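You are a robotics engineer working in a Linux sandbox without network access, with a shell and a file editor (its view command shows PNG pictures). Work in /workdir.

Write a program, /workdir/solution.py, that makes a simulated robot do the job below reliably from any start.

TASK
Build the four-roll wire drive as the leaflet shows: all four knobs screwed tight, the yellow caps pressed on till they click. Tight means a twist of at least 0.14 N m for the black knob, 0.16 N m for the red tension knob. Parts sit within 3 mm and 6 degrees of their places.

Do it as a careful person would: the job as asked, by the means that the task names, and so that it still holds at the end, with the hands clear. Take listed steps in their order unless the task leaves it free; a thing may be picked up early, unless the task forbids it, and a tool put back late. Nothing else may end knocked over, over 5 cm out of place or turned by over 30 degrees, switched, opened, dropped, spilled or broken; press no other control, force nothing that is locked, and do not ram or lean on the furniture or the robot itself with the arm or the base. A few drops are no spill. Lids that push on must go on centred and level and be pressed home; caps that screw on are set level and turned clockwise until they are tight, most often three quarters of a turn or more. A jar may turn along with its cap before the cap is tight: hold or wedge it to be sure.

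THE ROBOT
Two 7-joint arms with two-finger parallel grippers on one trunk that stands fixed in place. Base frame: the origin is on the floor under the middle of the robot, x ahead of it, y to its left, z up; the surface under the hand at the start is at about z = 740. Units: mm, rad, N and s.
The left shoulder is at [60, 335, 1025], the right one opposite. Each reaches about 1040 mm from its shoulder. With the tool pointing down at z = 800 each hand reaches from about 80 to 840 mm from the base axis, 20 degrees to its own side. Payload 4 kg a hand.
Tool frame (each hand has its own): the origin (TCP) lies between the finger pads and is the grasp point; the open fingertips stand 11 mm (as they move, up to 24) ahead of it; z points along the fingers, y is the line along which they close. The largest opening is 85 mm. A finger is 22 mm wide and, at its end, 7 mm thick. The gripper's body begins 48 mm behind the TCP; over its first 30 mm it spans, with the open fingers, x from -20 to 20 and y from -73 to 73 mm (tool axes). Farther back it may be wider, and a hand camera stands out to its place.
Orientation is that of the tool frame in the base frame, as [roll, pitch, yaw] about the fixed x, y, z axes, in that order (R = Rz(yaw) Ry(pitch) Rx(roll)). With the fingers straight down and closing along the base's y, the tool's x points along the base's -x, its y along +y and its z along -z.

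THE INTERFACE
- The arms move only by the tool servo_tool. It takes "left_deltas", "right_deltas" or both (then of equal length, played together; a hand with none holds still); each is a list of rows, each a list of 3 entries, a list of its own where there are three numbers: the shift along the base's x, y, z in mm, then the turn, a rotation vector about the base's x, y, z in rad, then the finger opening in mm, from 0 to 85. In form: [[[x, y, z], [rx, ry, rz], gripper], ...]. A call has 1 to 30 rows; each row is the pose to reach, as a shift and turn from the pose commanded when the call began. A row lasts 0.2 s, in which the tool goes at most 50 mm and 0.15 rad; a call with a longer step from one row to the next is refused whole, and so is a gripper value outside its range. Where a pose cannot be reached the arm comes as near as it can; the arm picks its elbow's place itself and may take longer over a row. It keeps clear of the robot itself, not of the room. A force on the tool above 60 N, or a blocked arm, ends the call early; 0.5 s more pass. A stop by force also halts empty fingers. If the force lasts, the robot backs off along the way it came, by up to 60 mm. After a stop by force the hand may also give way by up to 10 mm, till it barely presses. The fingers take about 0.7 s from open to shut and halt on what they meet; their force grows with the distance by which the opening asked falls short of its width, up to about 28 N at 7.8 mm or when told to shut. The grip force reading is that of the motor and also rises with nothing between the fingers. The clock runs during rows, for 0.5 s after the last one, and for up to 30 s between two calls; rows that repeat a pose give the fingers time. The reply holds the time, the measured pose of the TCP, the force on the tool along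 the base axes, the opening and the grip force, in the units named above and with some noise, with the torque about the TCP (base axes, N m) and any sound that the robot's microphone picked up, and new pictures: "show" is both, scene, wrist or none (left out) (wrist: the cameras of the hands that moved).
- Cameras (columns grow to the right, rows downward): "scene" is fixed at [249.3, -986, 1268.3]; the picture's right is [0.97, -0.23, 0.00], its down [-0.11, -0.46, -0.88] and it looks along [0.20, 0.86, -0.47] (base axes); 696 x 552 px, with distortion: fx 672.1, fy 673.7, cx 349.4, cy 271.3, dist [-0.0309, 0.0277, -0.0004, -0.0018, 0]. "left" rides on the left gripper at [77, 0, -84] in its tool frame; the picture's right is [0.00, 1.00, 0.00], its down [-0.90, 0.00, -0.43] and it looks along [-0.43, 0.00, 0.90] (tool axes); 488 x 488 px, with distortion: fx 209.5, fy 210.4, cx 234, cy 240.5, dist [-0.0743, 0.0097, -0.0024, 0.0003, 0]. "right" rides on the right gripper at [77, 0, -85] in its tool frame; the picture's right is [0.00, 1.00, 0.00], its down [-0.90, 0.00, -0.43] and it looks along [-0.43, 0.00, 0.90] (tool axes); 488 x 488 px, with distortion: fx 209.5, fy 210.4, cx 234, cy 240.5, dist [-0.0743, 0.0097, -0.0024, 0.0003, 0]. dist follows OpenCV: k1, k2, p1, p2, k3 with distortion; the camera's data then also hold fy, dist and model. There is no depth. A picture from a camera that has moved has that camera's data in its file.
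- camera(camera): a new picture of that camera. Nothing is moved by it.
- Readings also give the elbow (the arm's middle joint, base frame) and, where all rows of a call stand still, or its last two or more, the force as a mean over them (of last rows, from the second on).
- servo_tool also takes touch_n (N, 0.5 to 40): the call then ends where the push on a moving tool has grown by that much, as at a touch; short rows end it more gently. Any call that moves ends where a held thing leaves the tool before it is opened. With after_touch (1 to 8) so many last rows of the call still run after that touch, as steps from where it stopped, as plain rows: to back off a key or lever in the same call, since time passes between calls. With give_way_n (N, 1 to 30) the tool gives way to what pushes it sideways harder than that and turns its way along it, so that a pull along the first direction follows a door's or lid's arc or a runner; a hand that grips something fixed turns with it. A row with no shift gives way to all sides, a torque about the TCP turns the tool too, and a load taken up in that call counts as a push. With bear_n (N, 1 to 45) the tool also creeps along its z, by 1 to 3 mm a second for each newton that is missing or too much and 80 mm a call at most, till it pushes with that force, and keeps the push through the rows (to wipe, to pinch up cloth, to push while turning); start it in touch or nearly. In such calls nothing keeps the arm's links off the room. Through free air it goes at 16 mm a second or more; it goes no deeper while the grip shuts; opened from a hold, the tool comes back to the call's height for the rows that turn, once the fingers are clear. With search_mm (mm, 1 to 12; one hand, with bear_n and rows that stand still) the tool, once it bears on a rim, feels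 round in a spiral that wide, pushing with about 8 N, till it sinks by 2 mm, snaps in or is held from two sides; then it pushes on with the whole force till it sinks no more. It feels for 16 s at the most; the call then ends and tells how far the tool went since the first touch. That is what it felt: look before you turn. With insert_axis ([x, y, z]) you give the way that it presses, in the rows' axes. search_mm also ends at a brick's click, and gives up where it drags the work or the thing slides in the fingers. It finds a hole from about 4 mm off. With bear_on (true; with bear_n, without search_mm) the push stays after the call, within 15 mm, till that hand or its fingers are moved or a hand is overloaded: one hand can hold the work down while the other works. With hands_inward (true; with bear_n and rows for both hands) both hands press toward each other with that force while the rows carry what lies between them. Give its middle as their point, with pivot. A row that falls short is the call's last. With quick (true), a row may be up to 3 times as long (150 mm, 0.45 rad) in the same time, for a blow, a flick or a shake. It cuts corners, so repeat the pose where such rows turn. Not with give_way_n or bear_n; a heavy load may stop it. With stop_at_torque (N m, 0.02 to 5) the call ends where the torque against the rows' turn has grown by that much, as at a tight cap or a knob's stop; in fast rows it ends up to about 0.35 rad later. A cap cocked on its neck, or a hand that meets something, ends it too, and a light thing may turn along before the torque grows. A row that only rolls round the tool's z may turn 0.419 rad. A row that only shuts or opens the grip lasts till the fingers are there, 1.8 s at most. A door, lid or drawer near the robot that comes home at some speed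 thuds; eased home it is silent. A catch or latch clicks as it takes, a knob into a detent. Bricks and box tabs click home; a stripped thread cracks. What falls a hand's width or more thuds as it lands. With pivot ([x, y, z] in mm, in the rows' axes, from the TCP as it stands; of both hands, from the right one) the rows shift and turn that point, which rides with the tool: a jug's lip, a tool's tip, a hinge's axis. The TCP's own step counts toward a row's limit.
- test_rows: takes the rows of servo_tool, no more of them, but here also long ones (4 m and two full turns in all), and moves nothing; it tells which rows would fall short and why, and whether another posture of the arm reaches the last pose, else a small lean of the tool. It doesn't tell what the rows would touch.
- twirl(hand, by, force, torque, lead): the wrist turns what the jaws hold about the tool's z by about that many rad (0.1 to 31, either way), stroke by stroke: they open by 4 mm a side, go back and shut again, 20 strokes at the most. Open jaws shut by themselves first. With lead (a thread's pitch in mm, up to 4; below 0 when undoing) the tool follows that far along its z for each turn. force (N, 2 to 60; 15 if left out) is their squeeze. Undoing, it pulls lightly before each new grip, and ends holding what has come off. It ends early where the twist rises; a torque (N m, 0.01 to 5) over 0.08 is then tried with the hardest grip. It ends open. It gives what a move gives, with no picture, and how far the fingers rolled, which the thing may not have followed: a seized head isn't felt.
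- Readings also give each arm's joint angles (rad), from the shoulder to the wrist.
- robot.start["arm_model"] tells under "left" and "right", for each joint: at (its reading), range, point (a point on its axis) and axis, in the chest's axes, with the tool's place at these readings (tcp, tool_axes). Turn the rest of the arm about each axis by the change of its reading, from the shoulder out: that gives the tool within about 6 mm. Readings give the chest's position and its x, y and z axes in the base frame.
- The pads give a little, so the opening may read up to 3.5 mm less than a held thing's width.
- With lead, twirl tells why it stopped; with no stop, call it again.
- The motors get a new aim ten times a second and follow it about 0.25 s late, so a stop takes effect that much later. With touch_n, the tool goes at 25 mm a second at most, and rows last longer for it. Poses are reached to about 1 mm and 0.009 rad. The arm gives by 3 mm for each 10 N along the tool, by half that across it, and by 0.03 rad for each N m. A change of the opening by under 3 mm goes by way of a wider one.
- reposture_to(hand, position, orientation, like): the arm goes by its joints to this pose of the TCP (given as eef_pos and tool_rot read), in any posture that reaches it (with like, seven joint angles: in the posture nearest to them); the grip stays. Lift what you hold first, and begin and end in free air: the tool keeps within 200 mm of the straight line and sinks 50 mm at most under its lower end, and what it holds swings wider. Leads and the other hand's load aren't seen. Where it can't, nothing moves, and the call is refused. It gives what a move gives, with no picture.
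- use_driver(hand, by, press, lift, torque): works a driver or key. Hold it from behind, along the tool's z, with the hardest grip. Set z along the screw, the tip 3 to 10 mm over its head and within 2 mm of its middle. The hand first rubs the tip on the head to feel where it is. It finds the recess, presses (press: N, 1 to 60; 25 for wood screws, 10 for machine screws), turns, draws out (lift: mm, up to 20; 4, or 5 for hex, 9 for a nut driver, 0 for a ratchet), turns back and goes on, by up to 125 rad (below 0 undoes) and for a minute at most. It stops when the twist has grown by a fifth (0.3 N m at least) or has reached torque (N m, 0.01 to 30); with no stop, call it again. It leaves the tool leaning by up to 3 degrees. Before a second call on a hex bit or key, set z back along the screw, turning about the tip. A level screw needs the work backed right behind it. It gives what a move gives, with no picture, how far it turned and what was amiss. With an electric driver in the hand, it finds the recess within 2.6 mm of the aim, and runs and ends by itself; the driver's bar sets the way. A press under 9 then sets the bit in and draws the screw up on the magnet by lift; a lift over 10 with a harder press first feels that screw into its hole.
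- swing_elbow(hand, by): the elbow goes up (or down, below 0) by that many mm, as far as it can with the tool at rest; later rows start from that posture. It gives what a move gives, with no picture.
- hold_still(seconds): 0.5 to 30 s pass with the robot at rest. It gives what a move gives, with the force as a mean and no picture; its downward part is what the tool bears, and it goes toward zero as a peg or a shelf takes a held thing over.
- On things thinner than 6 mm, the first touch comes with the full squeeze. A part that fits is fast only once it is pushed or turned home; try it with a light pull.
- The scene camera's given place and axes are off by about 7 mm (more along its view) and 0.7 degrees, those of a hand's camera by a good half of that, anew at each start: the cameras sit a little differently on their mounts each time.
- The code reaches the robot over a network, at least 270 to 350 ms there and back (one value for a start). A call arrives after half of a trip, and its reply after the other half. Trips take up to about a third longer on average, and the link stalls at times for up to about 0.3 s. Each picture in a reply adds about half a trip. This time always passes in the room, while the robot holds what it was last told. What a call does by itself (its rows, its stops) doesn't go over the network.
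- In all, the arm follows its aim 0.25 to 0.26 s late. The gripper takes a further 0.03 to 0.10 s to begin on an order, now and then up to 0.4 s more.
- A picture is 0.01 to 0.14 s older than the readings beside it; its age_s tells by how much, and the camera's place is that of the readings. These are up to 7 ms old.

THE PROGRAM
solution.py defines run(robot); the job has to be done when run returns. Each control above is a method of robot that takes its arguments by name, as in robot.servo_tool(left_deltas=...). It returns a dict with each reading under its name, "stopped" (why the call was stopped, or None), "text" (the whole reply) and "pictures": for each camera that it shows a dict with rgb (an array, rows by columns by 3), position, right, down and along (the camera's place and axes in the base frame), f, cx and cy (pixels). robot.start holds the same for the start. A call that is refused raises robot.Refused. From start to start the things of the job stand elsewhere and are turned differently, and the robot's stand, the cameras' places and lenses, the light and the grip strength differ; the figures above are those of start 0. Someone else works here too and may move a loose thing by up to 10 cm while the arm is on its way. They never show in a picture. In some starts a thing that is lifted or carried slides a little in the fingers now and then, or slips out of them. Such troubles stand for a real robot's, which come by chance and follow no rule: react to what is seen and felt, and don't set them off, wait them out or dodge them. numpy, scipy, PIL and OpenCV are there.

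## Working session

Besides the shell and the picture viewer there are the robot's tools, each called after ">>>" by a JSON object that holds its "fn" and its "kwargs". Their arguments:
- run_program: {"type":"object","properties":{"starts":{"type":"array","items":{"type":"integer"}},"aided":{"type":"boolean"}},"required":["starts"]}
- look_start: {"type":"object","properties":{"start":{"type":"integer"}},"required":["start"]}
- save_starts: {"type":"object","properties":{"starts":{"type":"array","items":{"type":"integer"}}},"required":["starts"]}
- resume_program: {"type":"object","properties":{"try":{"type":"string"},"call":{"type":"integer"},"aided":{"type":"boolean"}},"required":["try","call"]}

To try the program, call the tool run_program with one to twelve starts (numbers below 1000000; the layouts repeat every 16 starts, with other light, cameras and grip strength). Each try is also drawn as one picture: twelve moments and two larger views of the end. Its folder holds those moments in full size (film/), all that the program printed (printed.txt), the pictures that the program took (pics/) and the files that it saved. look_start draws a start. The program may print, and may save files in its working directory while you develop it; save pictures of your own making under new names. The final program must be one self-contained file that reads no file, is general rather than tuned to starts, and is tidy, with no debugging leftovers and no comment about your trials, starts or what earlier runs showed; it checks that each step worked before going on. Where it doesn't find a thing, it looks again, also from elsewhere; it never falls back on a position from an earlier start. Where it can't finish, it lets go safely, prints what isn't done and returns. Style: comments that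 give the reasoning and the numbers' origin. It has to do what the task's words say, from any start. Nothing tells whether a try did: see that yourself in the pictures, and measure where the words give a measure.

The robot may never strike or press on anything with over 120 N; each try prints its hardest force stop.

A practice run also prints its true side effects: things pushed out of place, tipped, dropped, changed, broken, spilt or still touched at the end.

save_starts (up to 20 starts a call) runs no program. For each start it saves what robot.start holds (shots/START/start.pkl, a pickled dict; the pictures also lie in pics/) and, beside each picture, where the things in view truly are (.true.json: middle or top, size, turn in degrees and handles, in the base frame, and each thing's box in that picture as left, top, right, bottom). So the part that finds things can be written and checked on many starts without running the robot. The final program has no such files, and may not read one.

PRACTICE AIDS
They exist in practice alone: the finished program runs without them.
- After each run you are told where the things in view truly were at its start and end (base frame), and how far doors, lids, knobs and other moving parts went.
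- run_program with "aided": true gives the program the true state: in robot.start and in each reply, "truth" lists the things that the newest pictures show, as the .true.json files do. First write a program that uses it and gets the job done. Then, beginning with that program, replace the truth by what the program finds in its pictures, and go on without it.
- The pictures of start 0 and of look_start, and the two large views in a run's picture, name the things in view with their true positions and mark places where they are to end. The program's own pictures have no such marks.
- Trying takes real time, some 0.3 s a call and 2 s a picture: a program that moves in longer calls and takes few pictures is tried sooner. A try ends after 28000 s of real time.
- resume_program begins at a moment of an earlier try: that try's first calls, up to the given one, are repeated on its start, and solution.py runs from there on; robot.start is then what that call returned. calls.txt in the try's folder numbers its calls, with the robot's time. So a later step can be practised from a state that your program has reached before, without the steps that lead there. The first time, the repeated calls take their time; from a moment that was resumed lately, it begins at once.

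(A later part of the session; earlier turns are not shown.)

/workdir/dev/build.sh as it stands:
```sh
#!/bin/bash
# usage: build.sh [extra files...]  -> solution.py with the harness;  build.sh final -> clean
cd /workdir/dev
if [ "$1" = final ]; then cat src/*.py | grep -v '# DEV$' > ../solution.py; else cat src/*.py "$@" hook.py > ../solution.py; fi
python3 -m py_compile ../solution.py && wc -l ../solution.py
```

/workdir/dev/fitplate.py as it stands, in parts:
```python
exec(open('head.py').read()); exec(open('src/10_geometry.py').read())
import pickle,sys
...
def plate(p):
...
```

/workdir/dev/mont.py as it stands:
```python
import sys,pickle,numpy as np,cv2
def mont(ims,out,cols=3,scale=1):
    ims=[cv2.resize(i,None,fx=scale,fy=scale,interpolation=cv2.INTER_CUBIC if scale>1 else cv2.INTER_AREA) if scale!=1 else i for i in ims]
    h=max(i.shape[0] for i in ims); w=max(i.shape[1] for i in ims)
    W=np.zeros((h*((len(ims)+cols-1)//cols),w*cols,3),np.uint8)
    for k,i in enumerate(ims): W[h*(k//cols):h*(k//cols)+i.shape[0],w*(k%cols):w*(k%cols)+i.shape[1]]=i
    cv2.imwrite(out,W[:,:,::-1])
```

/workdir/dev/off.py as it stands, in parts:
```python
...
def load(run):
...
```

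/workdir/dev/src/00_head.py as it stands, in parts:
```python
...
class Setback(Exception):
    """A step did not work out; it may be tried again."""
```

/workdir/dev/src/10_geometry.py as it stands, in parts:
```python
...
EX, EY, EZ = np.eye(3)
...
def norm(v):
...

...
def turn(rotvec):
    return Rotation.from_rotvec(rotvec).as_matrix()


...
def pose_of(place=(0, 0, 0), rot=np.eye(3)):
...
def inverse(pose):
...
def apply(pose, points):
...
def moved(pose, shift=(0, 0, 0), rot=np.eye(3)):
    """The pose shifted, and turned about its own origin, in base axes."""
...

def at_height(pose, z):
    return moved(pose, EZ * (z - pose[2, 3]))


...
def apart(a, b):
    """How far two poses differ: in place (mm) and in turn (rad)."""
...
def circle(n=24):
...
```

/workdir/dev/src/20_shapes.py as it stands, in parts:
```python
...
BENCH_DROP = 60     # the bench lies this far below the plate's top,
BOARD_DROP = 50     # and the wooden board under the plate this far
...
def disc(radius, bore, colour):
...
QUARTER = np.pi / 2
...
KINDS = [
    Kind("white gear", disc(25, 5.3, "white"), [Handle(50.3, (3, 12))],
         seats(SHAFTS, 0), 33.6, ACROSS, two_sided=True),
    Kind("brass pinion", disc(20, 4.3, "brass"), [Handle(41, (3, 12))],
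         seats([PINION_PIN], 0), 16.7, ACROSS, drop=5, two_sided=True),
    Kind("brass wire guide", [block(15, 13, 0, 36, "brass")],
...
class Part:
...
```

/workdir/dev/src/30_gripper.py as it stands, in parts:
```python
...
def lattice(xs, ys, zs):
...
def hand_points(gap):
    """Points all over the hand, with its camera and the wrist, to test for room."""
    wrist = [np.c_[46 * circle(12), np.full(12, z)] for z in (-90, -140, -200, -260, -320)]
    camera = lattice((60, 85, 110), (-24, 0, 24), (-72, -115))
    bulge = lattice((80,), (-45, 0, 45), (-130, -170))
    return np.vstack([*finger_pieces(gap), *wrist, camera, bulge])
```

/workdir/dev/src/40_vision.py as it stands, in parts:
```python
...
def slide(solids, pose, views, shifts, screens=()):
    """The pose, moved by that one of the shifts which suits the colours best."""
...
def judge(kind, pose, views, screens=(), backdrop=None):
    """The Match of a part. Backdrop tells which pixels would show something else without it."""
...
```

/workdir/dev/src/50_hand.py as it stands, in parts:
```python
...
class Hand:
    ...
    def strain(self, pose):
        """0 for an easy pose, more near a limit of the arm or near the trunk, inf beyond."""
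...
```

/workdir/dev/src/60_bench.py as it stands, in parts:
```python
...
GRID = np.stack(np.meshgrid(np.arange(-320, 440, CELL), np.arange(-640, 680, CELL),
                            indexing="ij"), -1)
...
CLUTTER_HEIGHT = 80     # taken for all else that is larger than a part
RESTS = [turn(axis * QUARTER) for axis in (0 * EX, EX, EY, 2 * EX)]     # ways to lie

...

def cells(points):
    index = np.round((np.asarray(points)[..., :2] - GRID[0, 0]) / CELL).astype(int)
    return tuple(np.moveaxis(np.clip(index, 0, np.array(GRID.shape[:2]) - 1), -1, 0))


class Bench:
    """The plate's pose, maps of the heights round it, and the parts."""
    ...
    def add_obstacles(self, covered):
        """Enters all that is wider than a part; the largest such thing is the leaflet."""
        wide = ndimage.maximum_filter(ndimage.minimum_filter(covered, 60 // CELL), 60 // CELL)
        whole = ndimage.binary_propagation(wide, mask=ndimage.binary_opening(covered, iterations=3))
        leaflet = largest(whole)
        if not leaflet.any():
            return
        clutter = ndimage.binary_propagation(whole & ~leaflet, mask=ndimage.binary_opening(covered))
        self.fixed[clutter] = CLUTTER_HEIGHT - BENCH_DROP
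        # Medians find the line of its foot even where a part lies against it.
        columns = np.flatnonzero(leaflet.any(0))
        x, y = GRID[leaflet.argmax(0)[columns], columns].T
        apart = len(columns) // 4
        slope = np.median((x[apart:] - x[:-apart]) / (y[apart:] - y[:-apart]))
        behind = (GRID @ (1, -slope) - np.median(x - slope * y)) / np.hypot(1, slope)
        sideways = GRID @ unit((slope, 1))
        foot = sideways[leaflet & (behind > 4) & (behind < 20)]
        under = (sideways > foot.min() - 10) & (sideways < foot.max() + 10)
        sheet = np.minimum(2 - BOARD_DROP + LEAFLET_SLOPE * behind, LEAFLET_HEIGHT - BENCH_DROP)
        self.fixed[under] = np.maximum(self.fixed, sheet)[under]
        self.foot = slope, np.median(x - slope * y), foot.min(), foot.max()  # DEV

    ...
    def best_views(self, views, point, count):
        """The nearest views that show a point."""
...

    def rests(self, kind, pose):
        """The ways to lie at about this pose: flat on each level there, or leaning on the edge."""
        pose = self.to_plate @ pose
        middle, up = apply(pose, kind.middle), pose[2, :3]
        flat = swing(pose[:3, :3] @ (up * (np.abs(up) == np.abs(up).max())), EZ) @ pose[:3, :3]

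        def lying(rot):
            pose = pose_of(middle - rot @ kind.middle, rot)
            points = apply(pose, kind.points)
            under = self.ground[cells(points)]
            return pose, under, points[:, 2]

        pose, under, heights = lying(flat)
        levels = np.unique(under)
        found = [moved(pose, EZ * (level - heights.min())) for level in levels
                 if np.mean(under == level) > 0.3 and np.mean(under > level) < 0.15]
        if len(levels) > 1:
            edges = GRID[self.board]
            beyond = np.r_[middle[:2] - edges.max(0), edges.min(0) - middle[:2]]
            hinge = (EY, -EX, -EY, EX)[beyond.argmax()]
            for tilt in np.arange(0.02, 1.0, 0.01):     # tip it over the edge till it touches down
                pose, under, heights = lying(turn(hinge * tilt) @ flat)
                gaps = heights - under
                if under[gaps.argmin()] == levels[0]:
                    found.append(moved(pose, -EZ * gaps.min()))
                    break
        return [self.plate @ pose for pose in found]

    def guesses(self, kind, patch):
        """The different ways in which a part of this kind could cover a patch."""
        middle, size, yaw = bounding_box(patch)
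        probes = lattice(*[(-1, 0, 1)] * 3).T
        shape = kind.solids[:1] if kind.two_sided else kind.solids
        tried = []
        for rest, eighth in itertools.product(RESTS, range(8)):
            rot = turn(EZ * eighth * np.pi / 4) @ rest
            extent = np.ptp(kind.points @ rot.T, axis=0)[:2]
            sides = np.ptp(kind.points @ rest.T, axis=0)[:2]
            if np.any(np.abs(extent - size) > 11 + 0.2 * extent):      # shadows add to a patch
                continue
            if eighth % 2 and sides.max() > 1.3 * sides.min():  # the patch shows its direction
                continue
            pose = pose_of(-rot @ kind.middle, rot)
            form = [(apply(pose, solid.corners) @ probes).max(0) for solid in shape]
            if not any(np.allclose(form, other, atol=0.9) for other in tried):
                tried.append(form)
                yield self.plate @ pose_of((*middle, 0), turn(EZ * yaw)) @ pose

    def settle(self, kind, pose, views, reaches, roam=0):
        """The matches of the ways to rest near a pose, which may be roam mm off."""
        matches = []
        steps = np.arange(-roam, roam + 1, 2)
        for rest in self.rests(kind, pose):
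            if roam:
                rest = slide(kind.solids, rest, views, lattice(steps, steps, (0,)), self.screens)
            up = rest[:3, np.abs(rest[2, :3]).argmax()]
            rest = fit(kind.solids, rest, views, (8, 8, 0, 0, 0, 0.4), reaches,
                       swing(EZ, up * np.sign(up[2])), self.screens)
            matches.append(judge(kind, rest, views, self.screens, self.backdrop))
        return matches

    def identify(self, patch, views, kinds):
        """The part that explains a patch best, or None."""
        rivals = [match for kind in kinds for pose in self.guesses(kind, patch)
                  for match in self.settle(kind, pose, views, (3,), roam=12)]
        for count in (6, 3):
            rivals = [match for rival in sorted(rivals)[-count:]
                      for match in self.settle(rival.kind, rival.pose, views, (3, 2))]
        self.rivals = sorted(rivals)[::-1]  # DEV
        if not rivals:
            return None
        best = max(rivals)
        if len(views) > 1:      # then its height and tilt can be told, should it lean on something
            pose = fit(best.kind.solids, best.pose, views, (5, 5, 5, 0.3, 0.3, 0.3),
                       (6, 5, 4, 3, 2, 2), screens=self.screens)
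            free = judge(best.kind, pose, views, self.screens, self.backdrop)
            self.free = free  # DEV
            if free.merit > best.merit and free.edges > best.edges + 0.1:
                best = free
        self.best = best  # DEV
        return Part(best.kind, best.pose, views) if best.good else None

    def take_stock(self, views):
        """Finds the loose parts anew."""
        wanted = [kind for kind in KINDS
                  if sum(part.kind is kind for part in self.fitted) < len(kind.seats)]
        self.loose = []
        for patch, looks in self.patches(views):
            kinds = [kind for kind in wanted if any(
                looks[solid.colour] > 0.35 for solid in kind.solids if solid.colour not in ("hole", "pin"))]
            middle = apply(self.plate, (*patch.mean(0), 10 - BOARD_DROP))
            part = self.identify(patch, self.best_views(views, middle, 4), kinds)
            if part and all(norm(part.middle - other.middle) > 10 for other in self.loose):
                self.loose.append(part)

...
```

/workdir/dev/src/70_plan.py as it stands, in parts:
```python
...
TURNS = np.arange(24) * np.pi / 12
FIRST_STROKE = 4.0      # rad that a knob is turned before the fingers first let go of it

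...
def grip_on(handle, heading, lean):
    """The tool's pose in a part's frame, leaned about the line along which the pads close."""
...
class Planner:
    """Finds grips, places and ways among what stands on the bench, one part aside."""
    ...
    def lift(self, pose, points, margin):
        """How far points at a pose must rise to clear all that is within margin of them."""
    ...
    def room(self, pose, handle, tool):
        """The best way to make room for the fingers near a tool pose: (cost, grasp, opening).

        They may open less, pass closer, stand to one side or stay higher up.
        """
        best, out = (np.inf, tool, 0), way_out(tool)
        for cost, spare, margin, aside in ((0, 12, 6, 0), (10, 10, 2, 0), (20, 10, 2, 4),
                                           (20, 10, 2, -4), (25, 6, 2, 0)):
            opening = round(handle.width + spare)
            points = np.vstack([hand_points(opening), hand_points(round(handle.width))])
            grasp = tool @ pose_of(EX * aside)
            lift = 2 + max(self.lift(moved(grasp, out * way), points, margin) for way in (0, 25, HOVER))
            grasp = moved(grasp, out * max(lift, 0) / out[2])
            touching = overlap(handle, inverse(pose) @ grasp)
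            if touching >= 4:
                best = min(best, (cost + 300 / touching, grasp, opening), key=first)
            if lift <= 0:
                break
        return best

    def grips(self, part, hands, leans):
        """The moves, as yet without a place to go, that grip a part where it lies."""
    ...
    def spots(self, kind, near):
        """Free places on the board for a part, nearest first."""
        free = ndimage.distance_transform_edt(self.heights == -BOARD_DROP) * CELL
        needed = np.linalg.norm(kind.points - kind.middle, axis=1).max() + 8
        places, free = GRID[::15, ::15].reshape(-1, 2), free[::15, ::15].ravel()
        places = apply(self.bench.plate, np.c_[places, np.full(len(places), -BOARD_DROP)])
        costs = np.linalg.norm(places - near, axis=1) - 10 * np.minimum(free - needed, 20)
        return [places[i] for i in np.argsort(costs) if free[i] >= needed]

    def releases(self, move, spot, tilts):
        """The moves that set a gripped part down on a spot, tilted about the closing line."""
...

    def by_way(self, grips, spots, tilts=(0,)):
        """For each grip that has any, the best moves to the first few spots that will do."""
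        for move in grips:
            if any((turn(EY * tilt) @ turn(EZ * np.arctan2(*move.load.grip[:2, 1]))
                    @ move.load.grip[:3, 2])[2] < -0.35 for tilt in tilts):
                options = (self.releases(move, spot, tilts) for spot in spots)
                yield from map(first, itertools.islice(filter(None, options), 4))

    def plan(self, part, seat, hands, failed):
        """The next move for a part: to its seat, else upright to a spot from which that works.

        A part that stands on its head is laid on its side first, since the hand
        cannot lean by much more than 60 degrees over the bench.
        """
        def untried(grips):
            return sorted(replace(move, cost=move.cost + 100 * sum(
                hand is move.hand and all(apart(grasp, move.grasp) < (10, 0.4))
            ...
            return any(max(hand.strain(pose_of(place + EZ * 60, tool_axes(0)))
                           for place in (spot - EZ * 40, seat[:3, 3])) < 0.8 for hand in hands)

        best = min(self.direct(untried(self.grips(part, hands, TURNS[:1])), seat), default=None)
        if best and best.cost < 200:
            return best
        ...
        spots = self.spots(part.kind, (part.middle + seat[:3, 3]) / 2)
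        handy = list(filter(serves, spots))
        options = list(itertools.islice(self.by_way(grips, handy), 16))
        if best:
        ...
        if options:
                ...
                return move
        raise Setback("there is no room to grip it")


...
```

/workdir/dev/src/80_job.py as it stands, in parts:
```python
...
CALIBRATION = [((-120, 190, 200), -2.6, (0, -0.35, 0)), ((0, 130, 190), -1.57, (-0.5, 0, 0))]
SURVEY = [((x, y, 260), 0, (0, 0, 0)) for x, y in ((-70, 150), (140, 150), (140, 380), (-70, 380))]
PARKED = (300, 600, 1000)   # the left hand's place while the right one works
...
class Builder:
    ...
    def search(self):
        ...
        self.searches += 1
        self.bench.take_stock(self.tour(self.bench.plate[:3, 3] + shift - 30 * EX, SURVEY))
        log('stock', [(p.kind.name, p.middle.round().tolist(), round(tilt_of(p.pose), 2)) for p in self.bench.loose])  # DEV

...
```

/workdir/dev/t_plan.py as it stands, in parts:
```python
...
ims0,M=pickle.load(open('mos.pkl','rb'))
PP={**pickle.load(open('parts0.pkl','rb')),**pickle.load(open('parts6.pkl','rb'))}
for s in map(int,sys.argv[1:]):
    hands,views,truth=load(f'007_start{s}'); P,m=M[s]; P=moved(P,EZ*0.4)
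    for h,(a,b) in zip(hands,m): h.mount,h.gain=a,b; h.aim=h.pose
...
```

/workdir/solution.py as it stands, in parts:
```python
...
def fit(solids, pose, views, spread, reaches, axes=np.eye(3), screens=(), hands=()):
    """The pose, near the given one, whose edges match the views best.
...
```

```bash
cd /workdir/dev; python3 - <<'E'
s=open('src/10_geometry.py').read()
s=s.replace("return Rotation.from_rotvec(rotvec).as_matrix()","return cv2.Rodrigues(np.array(rotvec, float))[0]")
open('src/10_geometry.py','w').write(s)
s=open('src/70_plan.py').read()
a=s.index('    def by_way('); b=s.index('    def plan(')
s=s[:a]+'''    def by_way(self, grips, spots, tilts=(0,)):
        """Grip by grip, the moves to each of the first few spots that will do."""
        for move in grips:
            if any((turn(EY * tilt) @ turn(EZ * np.arctan2(*move.load.grip[:2, 1]))
                    @ move.load.grip[:3, 2])[2] < -0.35 for tilt in tilts):
                yield from itertools.islice(filter(None, (self.releases(move, spot, tilts) for spot in spots)), 4)

'''+s[b:]
a=s.index('        options = list(itertools.islice(self.by_way'); b=s.index('        raise Setback("there is no room')
s=s[:a]+'''        options = [moves[0] for moves in itertools.islice(self.by_way(grips, handy), 16)]
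        if best:
            options.append(replace(best, cost=best.cost - 80))      # it saves a second grip
        if options and min(options).cost < 90:
            return min(options)
        for moves in itertools.islice(self.by_way(grips, spots, (QUARTER, -QUARTER)), 12):
            for move in moves:
                laid = Part(part.kind, move.release @ inverse(move.load.grip))
                for (onward, *_) in itertools.islice(self.by_way(self.grips(laid, hands, TURNS), handy), 2):
                    options.append(replace(move, cost=move.cost + onward.cost))
            if len(options) > 24:
                break
        if options:
            return min(options)
'''+s[b:]
open('src/70_plan.py','w').write(s)
s=open('src/60_bench.py').read()
s=s.replace('''            extent = np.ptp(kind.points @ rot.T, axis=0)[:2]
            sides = np.ptp(kind.points @ rest.T, axis=0)[:2]
            if np.any(np.abs(extent - size) > 11 + 0.2 * extent):      # shadows add to a patch
                continue
''','''            extent = np.ptp(kind.points @ rot.T, axis=0)
            sides = np.ptp(kind.points @ rest.T, axis=0)[:2]
            smear = 0.2 * extent[2]     # a tall part's top adds to its patch, and so do shadows
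            if np.any(np.abs(extent[:2] + smear - size) > 11 + smear + 0.2 * extent[:2]):
                continue
''').replace("roam=12)","roam=16)")
s=s.replace("if free.merit > best.merit and free.edges > best.edges + 0.1:","if free.merit > 1.05 * best.merit and free.edges > best.edges + 0.05 and any(apart(pose, best.pose) > (5, 0.15)):")
open('src/60_bench.py','w').write(s)
E
cat > t_r.py <<'E'
from off import *
PP={**pickle.load(open('parts0.pkl','rb')),**pickle.load(open('parts6.pkl','rb'))}
ims0,M=pickle.load(open('mos.pkl','rb')); res={}
for s in (0,1,2,4,11):
    hands,views,truth=load(f'007_start{s}'); P,m=M[s]; P=moved(P,EZ*0.4)
    for h,(a,b) in zip(hands,m): h.mount,h.gain=a,b; h.aim=h.pose
    B=Bench(P,views[2:])
    for k,pose in PP[s]:
        if k not in (0,1,5,6): continue
        kind=KINDS[k]; r0={0:25,1:20,5:20,6:19.8}[k]
        vs=B.best_views(views,pose[:3,3],4); row=[]
        for dr in (-1.5,-1,-.5,0,.5):
            kk=replace(kind,solids=disc(r0+dr,5.3 if k in(0,5) else 4.3,kind.solids[0].colour))
            row.append(max(B.settle(kk,pose,vs,(3,2,2))).edges)
        res.setdefault(k,[]).append(row)
for k in res: print(k,np.mean(res[k],0))
E
python3 t_r.py & python3 t_plan.py 0 3 4 5 11 | grep  "knob\|T " | cut -c1-220; wait
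```

```text
6 [0.5  0.62 0.74 0.76 0.66]
5 [0.53 0.67 0.77 0.75 0.63]
1 [0.3  0.35 0.45 0.59 0.73]
0 [0.31 0.34 0.39 0.49 0.63]
  black knob           [ 272. -198.  754.] tilt 90 left cost 115 w 26.7 39 ov 14.0 lean 15 15 [608.82  -0.25   1.09   0.91] [650.06   0.     1.35  -0.  ] [ 345. -159.  781.] 6.4s
  black knob           [ 345. -160.  764.] tilt 90 right cost 67 w 26.7 39 ov 14.0 lean 30 60 [376.92  -0.72   0.73   0.44] [663.69   0.68   1.74   2.53] [ 562. -262.  775.] 0.4s
  black knob           [ 555. -249.  762.] tilt 0 right cost 34 w 26.7 39 ov 13.5 lean 0 0 [506.6    0.     0.73   1.93] [493.97  -0.     0.86   2.  ]  0.0s
l48 r52 r50 l48 l40 r29 l51 r53 l48 r46 r62 r41 r53 l51 r37 r41 l115 r67 r34 r29 r33 T 7.9
  black knob           [311. 135. 753.] tilt 90 right cost 105 w 26.7 39 ov 14.0 lean 0 0 [531.31  -0.     0.76  -1.28] [499.5   -0.     0.71  -0.23] [420.   8. 780.] 3.8s
  black knob           [424.  11. 763.] tilt 90 left cost 71 w 26.7 39 ov 14.0 lean 30 60 [461.17   0.84   0.74  -0.85] [579.11  -0.96   1.35  -2.56] [492.  24. 776.] 0.4s
  black knob           [484.  11. 762.] tilt 0 right cost 35 w 26.7 39 ov 14.0 lean 0 0 [549.83  -0.     0.83   0.89] [532.21  -0.     0.93   2.  ]  0.1s
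  black knob           [ 318. -338.  752.] tilt 0 left cost 44 w 26.7 39 ov 9.5 lean 15 15 [669.78  -0.26   1.02  -1.11] [668.16  -0.27   1.06  -1.25] [ 397. -286.  788.] 0.5s
  black knob           [ 395. -289.  762.] tilt 0 right cost 38 w 26.7 39 ov 14.0 lean 0 0 [344.32  -0.     0.39   1.71] [502.21  -0.     0.87   2.  ]  0.0s
l44 r45 l54 l32 r40 r40 l56 r57 l48 r53 r48 r56 r36 r44 r105 l71 r35 l44 r38 r38 r27 T 5.5
  black knob           [771. 298. 752.] tilt 180 left cost 142 w 26.7 39 ov 12.0 lean 60 30 [689.72  -1.07   1.37  -2.11] [484.69  -0.98   0.58   1.15] [619. 250. 778.] 10.3s
  black knob           [625. 240. 763.] tilt 90 left cost 84 w 26.7 39 ov 14.0 lean 30 60 [691.36   0.33   1.61  -0.64] [623.26  -1.02   1.36  -2.39] [655. 225. 776.] 0.3s
  black knob           [655. 210. 762.] tilt 0 left cost 52 w 26.7 39 ov 13.5 lean 0 0 [610.91  -0.     0.99   0.46] [588.05   0.     1.05   2.  ]  0.0s
  FAIL black knob [ 746.18 -165.24  752.53] 89.99993299048711
l47 r58 l71 l40 r24 r33 l44 r46 l43 r43 r90 r59 l46 r56 l142 l84 l52 l36 r35 T 11.4
  FAIL black knob [592.91 -25.51 752.63] 89.99945375177118
l58 l46 l47 l23 l38 l36 l51 r62 r61 r62 l56 r55 l47 l38 l39 l32 l34 r42 T 1.1
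  black knob           [ 658. -482.  754.] tilt 90 right cost 107 w 26.7 39 ov 14.0 lean 0 0 [623.85   0.     1.01   0.2 ] [503.75   0.     0.72   0.51] [ 559. -327.  781.] 3.6s
  black knob           [ 555. -329.  764.] tilt 90 right cost 70 w 26.7 39 ov 14.0 lean 30 60 [647.01  -0.19   1.52   0.33] [562.62   0.91   1.36   2.63] [ 555. -314.  775.] 0.1s
  black knob           [ 555. -299.  762.] tilt 0 right cost 36 w 26.7 39 ov 13.5 lean 0 0 [500.83   0.     0.72   1.5 ] [473.02   0.     0.82   2.  ]  0.0s
  red tension knob     [ 294. -288.  773.] tilt 0 left cost 29 w 22.8 35 ov 16.0 lean 0 0 [668.98  -0.     1.2    1.47] [618.21  -0.     1.04   1.09] [ 345. -209.  804.] 0.3s
  red tension knob     [ 345. -209.  773.] tilt 0 right cost 32 w 22.8 35 ov 16.0 lean 0 0 [322.66  -0.     0.41   1.69] [494.23  -0.     0.87   2.  ]  0.0s
r71 r46 r63 r40 r42 r52 r37 r62 r66 l73 r71 l46 r45 l42 r49 l41 r107 r70 r36 l30 l29 r32 T 5.0
```

```bash
cd /workdir/dev; sed -i 's/(-1.5,-1,-.5,0,.5)/(-.3,.5,.8,1.1,1.5)/' t_r.py; python3 t_r.py & cat > t_x.py <<'E'
from off import *
ims0,M=pickle.load(open('mos.pkl','rb'))
PP={**pickle.load(open('parts0.pkl','rb')),**pickle.load(open('parts6.pkl','rb'))}
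for s,at in ((4,(746,-165,752)),(5,(593,-25,752))):
    hands,views,truth=load(f'007_start{s}'); P,m=M[s]; P=moved(P,EZ*0.4)
    for h,(a,b) in zip(hands,m): h.mount,h.gain=a,b; h.aim=h.pose
    B=Bench(P,views[2:]); B.loose=[Part(KINDS[k],p) for k,p in PP[s] if k>7]
    part=min(B.loose,key=lambda p:norm(p.middle-at)); pl=Planner(B,part); h=part.kind.handles[0]; pose=part.pose
    x, y, _ = pose[:3, :3].T @ EZ
    for lean in TURNS:
        for hd in np.arctan2(y,x)+TURNS:
            tool=pose@grip_on(h,hd,lean)
            if tool[2,2]<-.8 and abs(tool[2,1])<.2:
                pts=hand_points(39); loc=apply(B.to_plate@tool,pts); pl.lift(tool,pts,2); d=pl.widened[2][cells(loc)]-loc[:,2]
                print(tool[:3,2],tool[:3,0],tool[:3,3],pl.room(pose,h,tool)[0],d.max().round(1),pts[d.argmax()],[np.round(q.strain(tool),1) for q in hands])
E
python3 t_x.py; wait
```

```text
[-0.5  -0.04 -0.87] [-0.86 -0.07  0.5 ] [ 759.62 -164.18  767.22] inf 89.8 [-46.   0. -90.] [np.float64(inf), np.float64(inf)]
[-0.26 -0.02 -0.97] [-0.96 -0.08  0.26] [ 755.54 -164.5   768.91] inf 30.1 [-46.   0. -90.] [np.float64(inf), np.float64(inf)]
[ 0.  0. -1.] [-1.   -0.08 -0.  ] [ 751.16 -164.85  769.49] inf 16.9 [-11.    19.5   22.77] [np.float64(inf), np.float64(inf)]
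[ 0.26  0.02 -0.97] [-0.96 -0.08 -0.26] [ 746.78 -165.19  768.91] inf 17.3 [-11.    19.5   22.77] [np.float64(inf), np.float64(inf)]
[ 0.5   0.04 -0.87] [-0.86 -0.07 -0.5 ] [ 742.71 -165.51  767.22] inf 14.1 [-11.    19.5   22.77] [np.float64(inf), np.float64(1.3)]
[ 0.5   0.04 -0.87] [0.86 0.07 0.5 ] [ 742.71 -165.51  767.22] inf 14.1 [ 11.   -19.5   22.77] [np.float64(inf), np.float64(0.9)]
[ 0.26  0.02 -0.97] [0.96 0.08 0.26] [ 746.78 -165.19  768.91] inf 28.0 [110.   0. -72.] [np.float64(inf), np.float64(0.0)]
[ 0.  0. -1.] [1.   0.08 0.  ] [ 751.16 -164.85  769.49] inf 98.3 [110.   0. -72.] [np.float64(inf), np.float64(0.8)]
[-0.26 -0.02 -0.97] [ 0.96  0.08 -0.26] [ 755.54 -164.5   768.91] inf 164.3 [110.   0. -72.] [np.float64(inf), np.float64(inf)]
[-0.5  -0.04 -0.87] [ 0.86  0.07 -0.5 ] [ 759.62 -164.18  767.22] inf 217.8 [ 110.    0. -115.] [np.float64(inf), np.float64(inf)]
[-0.5   0.01 -0.87] [-0.87  0.02  0.5 ] [606.39 -25.87 767.32] inf 48.7 [ -46.    0. -260.] [np.float64(inf), np.float64(inf)]
[-0.26  0.01 -0.97] [-0.97  0.03  0.26] [602.3  -25.76 769.02] 21.428571428571427 -4.0 [-11.   -27.5   22.77] [np.float64(inf), np.float64(1.3)]
[ 0. -0. -1.] [-1.    0.03 -0.  ] [597.91 -25.64 769.59] 21.428571428571427 -6.7 [-11.   -27.5   22.77] [np.float64(0.6), np.float64(0.7)]
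[ 0.26 -0.01 -0.97] [-0.97  0.03 -0.26] [593.52 -25.52 769.02] 41.42857142857143 8.7 [110.   0. -72.] [np.float64(0.0), np.float64(0.0)]
[ 0.5  -0.01 -0.87] [-0.87  0.02 -0.5 ] [589.43 -25.41 767.32] inf 44.1 [110.   0. -72.] [np.float64(0.3), np.float64(0.4)]
[ 0.5  -0.01 -0.87] [ 0.87 -0.02  0.5 ] [589.43 -25.41 767.32] 21.428571428571427 -1.9 [-11.    27.5   22.77] [np.float64(0.3), np.float64(0.4)]
[ 0.26 -0.01 -0.97] [ 0.97 -0.03  0.26] [593.52 -25.52 769.02] 21.428571428571427 -4.0 [-11.    27.5   22.77] [np.float64(0.0), np.float64(0.0)]
[ 0. -0. -1.] [ 1.   -0.03  0.  ] [597.91 -25.64 769.59] inf 57.6 [110. -24. -72.] [np.float64(0.0), np.float64(0.0)]
[-0.26  0.01 -0.97] [ 0.97 -0.03 -0.26] [602.3  -25.76 769.02] inf 120.6 [110.  24. -72.] [np.float64(inf), np.float64(0.4)]
[-0.5   0.01 -0.87] [ 0.87 -0.02 -0.5 ] [606.39 -25.87 767.32] inf 177.0 [110. -24. -72.] [np.float64(inf), np.float64(inf)]
6 [0.76 0.66 0.58 0.5  0.38]
5 [0.78 0.63 0.53 0.42 0.34]
1 [0.51 0.73 0.78 0.78 0.72]
0 [0.43 0.63 0.71 0.76 0.76]
```

```bash
cd /workdir/dev; python3 - <<'E'
s=open('src/70_plan.py').read()
s=s.replace('''        for cost, spare, margin, aside in ((0, 12, 6, 0), (10, 10, 2, 0), (20, 10, 2, 4),
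                                           (20, 10, 2, -4), (25, 6, 2, 0)):
''','''        for cost, spare, margin, aside in ((0, 12, 6, 0), (10, 10, 2, 0), (20, 10, 2, 4), (20, 10, 2, -4),
                                           (25, 6, 2, 0), (40, 6, 2, 8), (40, 6, 2, -8)):
''')
a=s.index('    def by_way('); b=s.index('    def plan(')
s=s[:a]+s[b:]
a=s.index('        handy = list(filter(serves, spots))'); b=s.index('        raise Setback("there is no room')
s=s[:a]+'''        options = [replace(best, cost=best.cost - 80)] if best else []     # it saves a second grip
        standing = [move for move in grips if move.load.grip[2, 2] < -0.35][:8]
        options += itertools.islice((found for spot in filter(serves, spots) for move in standing
                                     for found in self.releases(move, spot, (0,))[:1]), 16)
        if not options or min(options).cost > 100:
            options += itertools.islice(self.layings(grips[:8], spots, hands), 24)
        if options:
            return min(options)
'''+s[b:]
s=s.replace('''    def plan(''','''    def layings(self, grips, spots, hands):
        """The moves that lay a part on its side so that the next one can stand it up."""
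        for spot, move in itertools.product(spots, grips):
            for found in self.releases(move, spot, (QUARTER, -QUARTER)):
                laid = Part(move.load.part.kind, found.release @ inverse(move.load.grip))
                for onward in self.grips(laid, hands, RIGHTING)[:1]:
                    yield replace(found, cost=found.cost + onward.cost)

    def plan(''')
s=s.replace("FIRST_STROKE =","RIGHTING = np.radians([-60, 30])    # leans that share a quarter turn and keep the camera off the bench\nFIRST_STROKE =")
s=s.replace("- 10 * np.minimum(free - needed, 20)","- 8 * np.minimum(free - needed, 30)")
open('src/70_plan.py','w').write(s)
s=open('src/60_bench.py').read()
s=s.replace("under = (sideways > foot.min() - 10) & (sideways < foot.max() + 10)","under = np.maximum(foot.min() - sideways, sideways - foot.max()) < 4 + 0.1 * behind")
open('src/60_bench.py','w').write(s)
E
sed -i 's/disc(25, 5.3, "white")/disc(26.2, 5.3, "white")/; s/disc(20, 4.3, "brass")/disc(21, 4.3, "brass")/' src/20_shapes.py
(python3 t_det.py 007_start{1,4,8,10,11} > o1.txt 2>&1 &  python3 t_plan.py 0 3 4 5 11 7 | grep  "knob\|T \|FAIL" | cut -c1-220; wait; cat o1.txt)
```

```text
  black knob           [ 272. -198.  754.] tilt 90 left cost 76 w 26.7 39 ov 14.0 lean 15 15 [608.82  -0.25   1.09   0.91] [650.06   0.     1.35  -0.  ] [ 345. -159.  781.] 0.4s
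  black knob           [ 345. -160.  764.] tilt 90 right cost 67 w 26.7 39 ov 14.0 lean 30 60 [376.92  -0.72   0.73   0.44] [663.69   0.68   1.74   2.53] [ 562. -262.  775.] 0.2s
  black knob           [ 555. -249.  762.] tilt 0 right cost 34 w 26.7 39 ov 13.5 lean 0 0 [506.6    0.     0.73   1.93] [493.97  -0.     0.86   2.  ]  0.0s
l48 r52 r50 l48 l40 r29 l51 r53 l48 r46 r62 r41 r53 l51 r37 r41 l76 r67 r34 r29 r33 T 1.7
  black knob           [311. 135. 753.] tilt 90 right cost 72 w 26.7 39 ov 14.0 lean 0 0 [531.31  -0.     0.76  -1.28] [499.58  -0.     0.71   0.3 ] [422.   6. 780.] 0.3s
  black knob           [424.  11. 763.] tilt 90 left cost 63 w 26.7 39 ov 12.0 lean 45 45 [581.13   0.64   1.32  -0.61] [498.25  -1.05   0.95  -2.49] [403. -65. 779.] 0.1s
  black knob           [395. -79. 762.] tilt 0 right cost 31 w 26.7 39 ov 14.0 lean 0 0 [424.78  -0.     0.55   0.92] [532.21  -0.     0.93   2.  ]  0.0s
  black knob           [ 318. -338.  752.] tilt 0 left cost 41 w 26.7 39 ov 9.5 lean 15 15 [669.78  -0.26   1.02  -1.11] [668.16  -0.27   1.06  -1.25] [ 397. -286.  788.] 0.4s
  black knob           [ 395. -289.  762.] tilt 0 right cost 38 w 26.7 39 ov 14.0 lean 0 0 [344.32  -0.     0.39   1.71] [502.21  -0.     0.87   2.  ]  0.0s
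l44 r45 l54 l32 r40 r40 l56 r57 l48 r53 r48 r56 r36 r44 r72 l63 r31 l41 r38 r38 r27 T 1.6
  FAIL black knob [771.29 297.95 752.04] 179.99803924696874
  black knob           [ 746. -165.  753.] tilt 90 left cost 157 w 26.7 37 ov 9.0 lean 60 60 [667.67   1.43   0.82   2.01] [670.33   1.05   1.39   2.2 ] [ 524. -156.  778.] 0.4s
  black knob           [ 534. -150.  763.] tilt 90 right cost 76 w 26.7 37 ov 12.0 lean 30 60 [675.04  -0.06   1.65   0.11] [611.07   1.09   1.29   2.4 ] [ 654. -170.  776.] 0.1s
  black knob           [ 654. -150.  762.] tilt 0 right cost 37 w 26.7 39 ov 13.5 lean 0 0 [625.18  -0.     1.03   1.54] [625.53   0.     1.15   2.  ]  0.0s
l47 r58 l71 l40 r24 r33 l44 r46 l43 r43 r90 r59 l46 r56 l157 r76 r37 l41 r35 T 1.2
  black knob           [593. -26. 753.] tilt 90 right cost 65 w 26.7 39 ov 14.0 lean 15 15 [550.18  -0.28   0.59  -0.84] [640.27  -0.27   0.92  -1.11] [506. 191. 779.] 0.4s
  black knob           [505. 191. 763.] tilt 90 left cost 64 w 26.7 39 ov 14.0 lean 30 60 [629.53  -0.11   1.48   0.19] [628.69  -0.93   1.45  -2.43] [543.  25. 776.] 0.1s
  black knob           [535.  11. 762.] tilt 0 right cost 44 w 26.7 39 ov 14.0 lean 0 0 [590.    -0.     0.93  -0.36] [537.37   0.     0.94   2.  ]  0.1s
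l58 l46 l47 l23 l38 l36 l51 r62 r61 r62 l56 r55 l47 l38 l39 r65 l64 r44 r38 l52 r30 T 2.0
  black knob           [ 658. -482.  754.] tilt 90 right cost 65 w 26.7 39 ov 14.0 lean 0 0 [623.85   0.     1.01   0.2 ] [503.73  -0.     0.72  -0.52] [ 559. -332.  781.] 0.3s
  black knob           [ 555. -329.  764.] tilt 90 right cost 73 w 26.7 39 ov 14.0 lean 30 60 [646.29   0.2    1.51  -0.34] [576.6    0.87   1.41   2.61] [ 555. -344.  775.] 0.1s
  black knob           [ 555. -329.  762.] tilt 0 right cost 36 w 26.7 39 ov 13.5 lean 0 0 [499.79   0.     0.71   1.57] [473.02   0.     0.82   2.  ]  0.0s
  red tension knob     [ 294. -288.  773.] tilt 0 left cost 31 w 22.8 35 ov 16.0 lean 0 0 [668.98  -0.     1.2    1.73] [684.65  -0.     1.27   1.61] [ 375. -269.  804.] 0.3s
  red tension knob     [ 375. -269.  773.] tilt 0 right cost 31 w 22.8 35 ov 16.0 lean 0 0 [333.21  -0.     0.43   1.9 ] [494.23  -0.     0.87   2.  ]  0.0s
r71 r43 r63 r40 r38 r52 r37 r62 r66 l73 r71 l46 r45 l42 r49 l41 r65 r73 r36 l30 l31 r31 T 1.7
r53 r45 l53 l31 r29 l36 l67 l57 r77 l41 r60 r77 r42 r74 l45 r41 r45 l35 l30 l33 l28 T 1.5
== 007_start1 [ 535.47 -109.5   799.93] 0.0011 foot [  -0.04  200.3  -276.33  152.41]
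  counts [0, 0, 0, 0, 0, 0, 0, 0, 0, 0] err [ 0.67  0.26 -0.05] [0.22 0.28 0.07] t 2.1 1.2 10.6
== 007_start4 [584.45  39.66 800.04] -0.0009 foot [   0.11  190.84 -163.31  263.39]
  none [ 153. -205.] 28 4 [('yellow axle cap', -33, np.float64(0.27), np.float64(0.48))]
  counts [0, 0, 0, 0, 0, 0, 0, 0, 0, 0] err [-0.2 -0.4  0.1] [0.32 0.44 0.3 ] t 1.2 1.4 10.4
== 007_start8 [ 434.7  -160.01  800.07] -0.0001 foot [   0.05  175.56 -249.81  176.86]
  black pressure roll  [ 589. -518.  745.] ('black pressure roll', array([-0.8, -0.4, -0.8]), 'tilt', 0, 'dyaw', 0) tilt 0 sc 820 0.81 0.39 free 1008 0.72 tilt 0 next ('black knob', 515, 0) 3
  counts [0, 0, 0, 0, 0, 0, 0, 0, 0, 0] err [-0.23  0.03  0.01] [0.29 0.22 0.21] t 1.1 0.7 9.6
== 007_start10 [435.19  39.56 799.37] -0.0003 foot [  -0.02  185.06 -287.91  138.39]
  pressure arm         [415. 444. 758.] ('pressure arm', array([  1.8, -12.1,  -0.5]), 'tilt', 32, 'dyaw', 0) tilt 30 sc 2051 0.83 0.36 free 2262 0.44 tilt 30 next ('pressure arm', 1997, 0) 4
  counts [0, 0, 0, 0, 0, 0, 0, 0, 0, 0] err [ 0.43 -1.19 -0.62] [0.36 2.83 0.02] t 1.0 0.7 9.2
== 007_start11 [ 484.9  -109.3   799.98] 0.0007 foot [   0.02  200.11 -250.25  173.94]
  none [-203.88 -180.26] 204 4 [('red tension knob', 49, np.float64(0.59), np.float64(0.25))]
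  counts [0, 0, 0, 0, 0, 0, 0, 0, 0, -1] err [-0.06  0.68  0.01] [0.37 0.27 0.14] t 1.1 0.7 8.8
```

```bash
cd /workdir/dev; python3 - <<'E'
s=open('src/60_bench.py').read()
a=s.index('    def rests('); b=s.index('    def guesses(')
s=s[:a]+'''    def rests(self, kind, pose):
        """The ways to lie near a level pose: on the board, on the bench, or across the edge."""
        middle = apply(self.to_plate @ pose, kind.middle)[:2]
        near = apply(self.to_plate @ pose, kind.points)[::8, None, :2] + ROAM * circle(4)
        levels = self.plate[2, 3] + np.unique(np.minimum(self.ground[cells(near)], -BOARD_DROP))
        found = [grounded(kind, pose, level) for level in levels]
        if len(levels) > 1:
            edges = GRID[self.board]
            hinge = (EY, -EX, -EY, EX)[np.r_[middle - edges.max(0), edges.min(0) - middle].argmax()]
            length = np.ptp(apply(pose, kind.points) @ np.cross(hinge, EZ))
            for share in (0.5, 0.9):    # of its length that reaches beyond the edge
                rot = turn(hinge * np.arctan2(BENCH_DROP - BOARD_DROP, share * length))
                found.append(grounded(kind, turned_about(pose, apply(pose, kind.middle), rot), levels[0]))
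        return found

'''+s[b:]
a=s.index('    def settle('); b=s.index('    def take_stock(')
s=s[:a]+'''    def settle(self, kind, pose, views, reaches, may_lean=False):
        """The Match of a part that rests near a pose, on the same level."""
        level = apply(pose, kind.points)[:, 2].min()
        if may_lean:
            pose = fit(kind.solids, pose, views, (8, 8, 2, 0.2, 0.2, 0.4), reaches, screens=self.screens)
            pose, reaches = grounded(kind, pose, level), reaches[-1:]
        pose = fit(kind.solids, pose, views, (8, 8, 0, 0, 0, 0.4), reaches, screens=self.screens)
        match = judge(kind, pose, views, self.screens, self.backdrop)
        # The freedom to lean always makes for a slightly better fit, so it has to earn its place.
        return replace(match, merit=match.merit * (0.94 if leans(pose) else 1))

    def identify(self, patch, views, kinds):
        """The part that explains a patch best, or None."""
        steps = np.arange(-ROAM, ROAM + 1, 2)
        rivals = [self.settle(kind, slide(kind.solids, rest, views, lattice(steps, steps, (0,)), self.screens), views, (3,))
                  for kind in kinds for pose in self.guesses(kind, patch) for rest in self.rests(kind, pose)]
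        rivals = [self.settle(rival.kind, rival.pose, views, (4, 3, 2), leans(rival.pose))
                  for rival in sorted(rivals)[-6:]]
        rivals += [self.settle(rival.kind, rival.pose, views, (4, 3, 2, 2), may_lean=True)
                   for rival in sorted(rivals)[-2:]]
        self.rivals = sorted(rivals)[::-1]  # DEV
        best = max(rivals, default=None)
        self.best = best  # DEV
        return Part(best.kind, best.pose, views) if best and best.good else None

'''+s[b:]
s=s.replace('''def cells(points):''','''def grounded(kind, pose, level):
    """The pose, raised or lowered till the part touches a level."""
    return moved(pose, EZ * (level - apply(pose, kind.points)[:, 2].min()))


def leans(pose):
    return np.abs(pose[2, :3]).max() < 1 - 1e-6


def cells(points):''')
s=s.replace("RESTS = [","ROAM = 14               # how far a part may be from the middle of its patch\nRESTS = [")
open('src/60_bench.py','w').write(s)
s=open('src/10_geometry.py').read()
s=s.replace('''def at_height(''','''def turned_about(pose, point, rot):
    return pose_of(point, rot) @ moved(pose, -point)


def at_height(''')
open('src/10_geometry.py','w').write(s)
s=open('src/70_plan.py').read()
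s=s.replace("self.layings(grips[:8], spots, hands)","self.layings([move for move in grips if abs(move.load.grip[2, 2]) < 0.9][:40], spots, hands)")
open('src/70_plan.py','w').write(s)
E
sed -i 's/camera = lattice((60, 85, 110), (-24, 0, 24), (-72, -115))/camera = lattice((60, 85, 112), (-26, 0, 26), (-68, -115))/' src/30_gripper.py
python3 t_det.py 007_start{0,1,2,3,4,5} > o1.txt 2>&1 & python3 t_det.py 007_start{6,7,8,9,10,11} > o2.txt 2>&1; wait; cat o1.txt o2.txt | grep -v ^==; python3 t_x.py | head -10;  python3 t_plan.py 3 4 | grep  "knob\|T \|FAIL" | cut -c1-220
```

```text
  counts [0, 0, 0, 0, 0, 0, 0, 0, 0, 0] err [ 0.23  0.57 -0.12] [0.27 0.32 0.27] t 1.6 1.2 18.9
  counts [0, 0, 0, 0, 0, 0, 0, 0, 0, 0] err [ 0.66  0.26 -0.06] [0.22 0.29 0.05] t 1.4 1.0 15.7
  pressure arm         [ 706. -345.  767.] ('pressure arm', array([ 1.6,  0.6, -0.1]), 'tilt', 0, 'dyaw', 0) tilt 0 sc 2416 0.90 0.77 None next ('pressure arm', 2235, 0) 3
  counts [0, 0, 0, 0, 0, 0, 0, 0, 0, 0] err [ 1.03  0.64 -0.07] [0.35 0.22 0.03] t 1.2 1.0 11.1
  counts [0, 0, 0, 0, 0, 0, 0, 0, 0, 0] err [-0.26  0.49  0.19] [0.3  0.26 0.06] t 1.4 1.0 14.0
  none [ 153. -205.] 28 4 [('yellow axle cap', -33, np.float64(0.27), np.float64(0.48))]
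  counts [0, 0, 0, 0, 0, 0, 0, 0, 0, 0] err [-0.19 -0.4   0.13] [0.38 0.42 0.28] t 1.1 0.7 17.4
  grooved drive roll   [ 407. -431.  746.] ('grooved drive roll', array([0.7, 1.5, 0.2]), 'tilt', 0, 'dyaw', 0) tilt 0 sc 1244 0.84 0.76 None next ('white wire guide', 669, 90) 4
  counts [0, 0, 0, 0, 0, 0, 0, 0, 0, 0] err [0.3  0.99 0.2 ] [0.26 0.24 0.3 ] t 1.3 0.8 19.0
  none [-215.7   144.46] 101 4 [('black pressure roll', 255, np.float64(0.79), np.float64(0.23))]
  black knob           [ 586. -258.  752.] ('black knob', array([-1.4,  1. ,  0.1]), 'tilt', 0, 'dyaw', 0) tilt 0 sc 476 0.83 0.49 None next None 3
  counts [0, 0, 0, 0, 0, 0, 0, 0, -1, 0] err [-0.03  0.55  0.13] [0.5  0.22 0.05] t 1.7 1.0 16.9
  counts [0, 0, 0, 0, 0, 0, 0, 0, 0, 0] err [ 0.63 -0.36  0.09] [0.29 0.29 0.18] t 1.4 1.2 15.0
  counts [0, 0, 0, 0, 0, 0, 0, 0, 0, 0] err [-0.24  0.05  0.07] [0.32 0.2  0.  ] t 1.2 0.8 13.3
  counts [0, 0, 0, 0, 0, 0, 0, 0, 0, 0] err [-0.26 -0.36  0.  ] [0.21 0.18 0.  ] t 1.5 1.1 20.0
  counts [0, 0, 0, 0, 0, 0, 0, 0, 0, 0] err [ 0.36 -0.5  -0.58] [0.12 0.28 0.18] t 1.3 1.1 15.3
  counts [0, 0, 0, 0, 0, 0, 0, 0, 0, 0] err [-0.04  0.68  0.03] [0.36 0.27 0.12] t 1.4 0.9 12.5
[-0.5  -0.04 -0.87] [-0.86 -0.07  0.5 ] [ 759.62 -164.18  767.22] inf 89.8 [-46.   0. -90.] [np.float64(inf), np.float64(inf)]
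[-0.26 -0.02 -0.97] [-0.96 -0.08  0.26] [ 755.54 -164.5   768.91] inf 30.1 [-46.   0. -90.] [np.float64(inf), np.float64(inf)]
[ 0.  0. -1.] [-1.   -0.08 -0.  ] [ 751.16 -164.85  769.49] 68.57142857142857 16.9 [-11.    19.5   22.77] [np.float64(inf), np.float64(inf)]
[ 0.26  0.02 -0.97] [-0.96 -0.08 -0.26] [ 746.78 -165.19  768.91] inf 17.3 [-11.    19.5   22.77] [np.float64(inf), np.float64(inf)]
[ 0.5   0.04 -0.87] [-0.86 -0.07 -0.5 ] [ 742.71 -165.51  767.22] inf 14.1 [-11.    19.5   22.77] [np.float64(inf), np.float64(1.3)]
[ 0.5   0.04 -0.87] [0.86 0.07 0.5 ] [ 742.71 -165.51  767.22] inf 14.1 [ 11.   -19.5   22.77] [np.float64(inf), np.float64(0.9)]
[ 0.26  0.02 -0.97] [0.96 0.08 0.26] [ 746.78 -165.19  768.91] inf 34.9 [112.   0. -68.] [np.float64(inf), np.float64(0.0)]
[ 0.  0. -1.] [1.   0.08 0.  ] [ 751.16 -164.85  769.49] inf 105.8 [112.   0. -68.] [np.float64(inf), np.float64(0.8)]
[-0.26 -0.02 -0.97] [ 0.96  0.08 -0.26] [ 755.54 -164.5   768.91] inf 168.7 [112.   0. -68.] [np.float64(inf), np.float64(inf)]
[-0.5  -0.04 -0.87] [ 0.86  0.07 -0.5 ] [ 759.62 -164.18  767.22] inf 221.6 [112.   0. -68.] [np.float64(inf), np.float64(inf)]
  black knob           [311. 135. 753.] tilt 90 right cost 72 w 26.7 39 ov 14.0 lean 0 0 [531.31  -0.     0.76  -1.28] [499.58  -0.     0.71   0.3 ] [422.   6. 780.] 0.3s
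  black knob           [424.  11. 763.] tilt 90 left cost 68 w 26.7 39 ov 14.0 lean 30 60 [545.09   0.52   1.07  -0.73] [643.03  -0.68   1.67  -2.57] [438.  19. 776.] 0.1s
  black knob           [424.  11. 762.] tilt 0 right cost 31 w 26.7 39 ov 14.0 lean 0 0 [504.92  -0.     0.73   0.55] [532.21  -0.     0.93   2.  ]  0.0s
  black knob           [ 318. -338.  752.] tilt 0 right cost 44 w 26.7 39 ov 14.0 lean 15 15 [345.83  -0.01   0.59   0.01] [425.27   0.04   0.79  -0.07] [ 399. -289.  784.] 0.4s
  black knob           [ 395. -289.  762.] tilt 0 right cost 47 w 26.7 39 ov 14.0 lean 0 0 [344.32   0.     0.39   0.14] [502.22   0.     0.87   2.  ]  0.0s
l44 r45 l54 l32 r40 r40 l56 r57 l48 r53 r48 r56 r36 r44 r72 l68 r31 r44 r47 r38 r27 T 1.5
  black knob           [771. 298. 752.] tilt 180 left cost 117 w 26.7 39 ov 12.0 lean 60 30 [616.96  -1.32   1.08  -2.31] [484.72  -0.98   0.58   1.15] [619. 250. 778.] 1.0s
  black knob           [625. 240. 764.] tilt 90 left cost 84 w 26.7 39 ov 14.0 lean 30 60 [691.36   0.33   1.61  -0.64] [641.18  -0.96   1.45  -2.38] [655. 284. 776.] 0.1s
  black knob           [655. 270. 762.] tilt 0 left cost 52 w 26.7 39 ov 13.5 lean 0 0 [601.81  -0.     0.96   0.63] [588.05   0.     1.05   2.  ]  0.0s
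  black knob           [ 746. -165.  753.] tilt 90 left cost 158 w 26.7 33 ov 8.0 lean 45 45 [688.79   0.91   0.8    1.49] [581.07   1.21   0.73   2.03] [ 552. -180.  778.] 0.4s
  black knob           [ 564. -180.  763.] tilt 90 right cost 74 w 26.7 39 ov 14.0 lean 30 60 [689.72   0.11   1.7   -0.21] [610.4    1.1    1.29   2.4 ] [ 654. -166.  776.] 0.1s
  black knob           [ 654. -150.  762.] tilt 0 right cost 37 w 26.7 39 ov 13.5 lean 0 0 [625.18  -0.     1.03   1.54] [625.53   0.     1.15   2.  ]  0.0s
l47 r58 l71 l40 r24 r33 l44 r46 l43 r43 r90 r59 l46 r56 l117 l84 l52 l158 r74 r37 l41 r35 T 2.3
```

```bash
cd /workdir/dev; sed -i 's/((-70, 150), (140, 150), (140, 380), (-70, 380))/((-120, 150), (120, 150), (120, 380), (-120, 380))/; s/ + shift - 30 \* EX/ + shift + 30 * EX/' src/80_job.py; ./build.sh
```

```text
1499 ../solution.py
```

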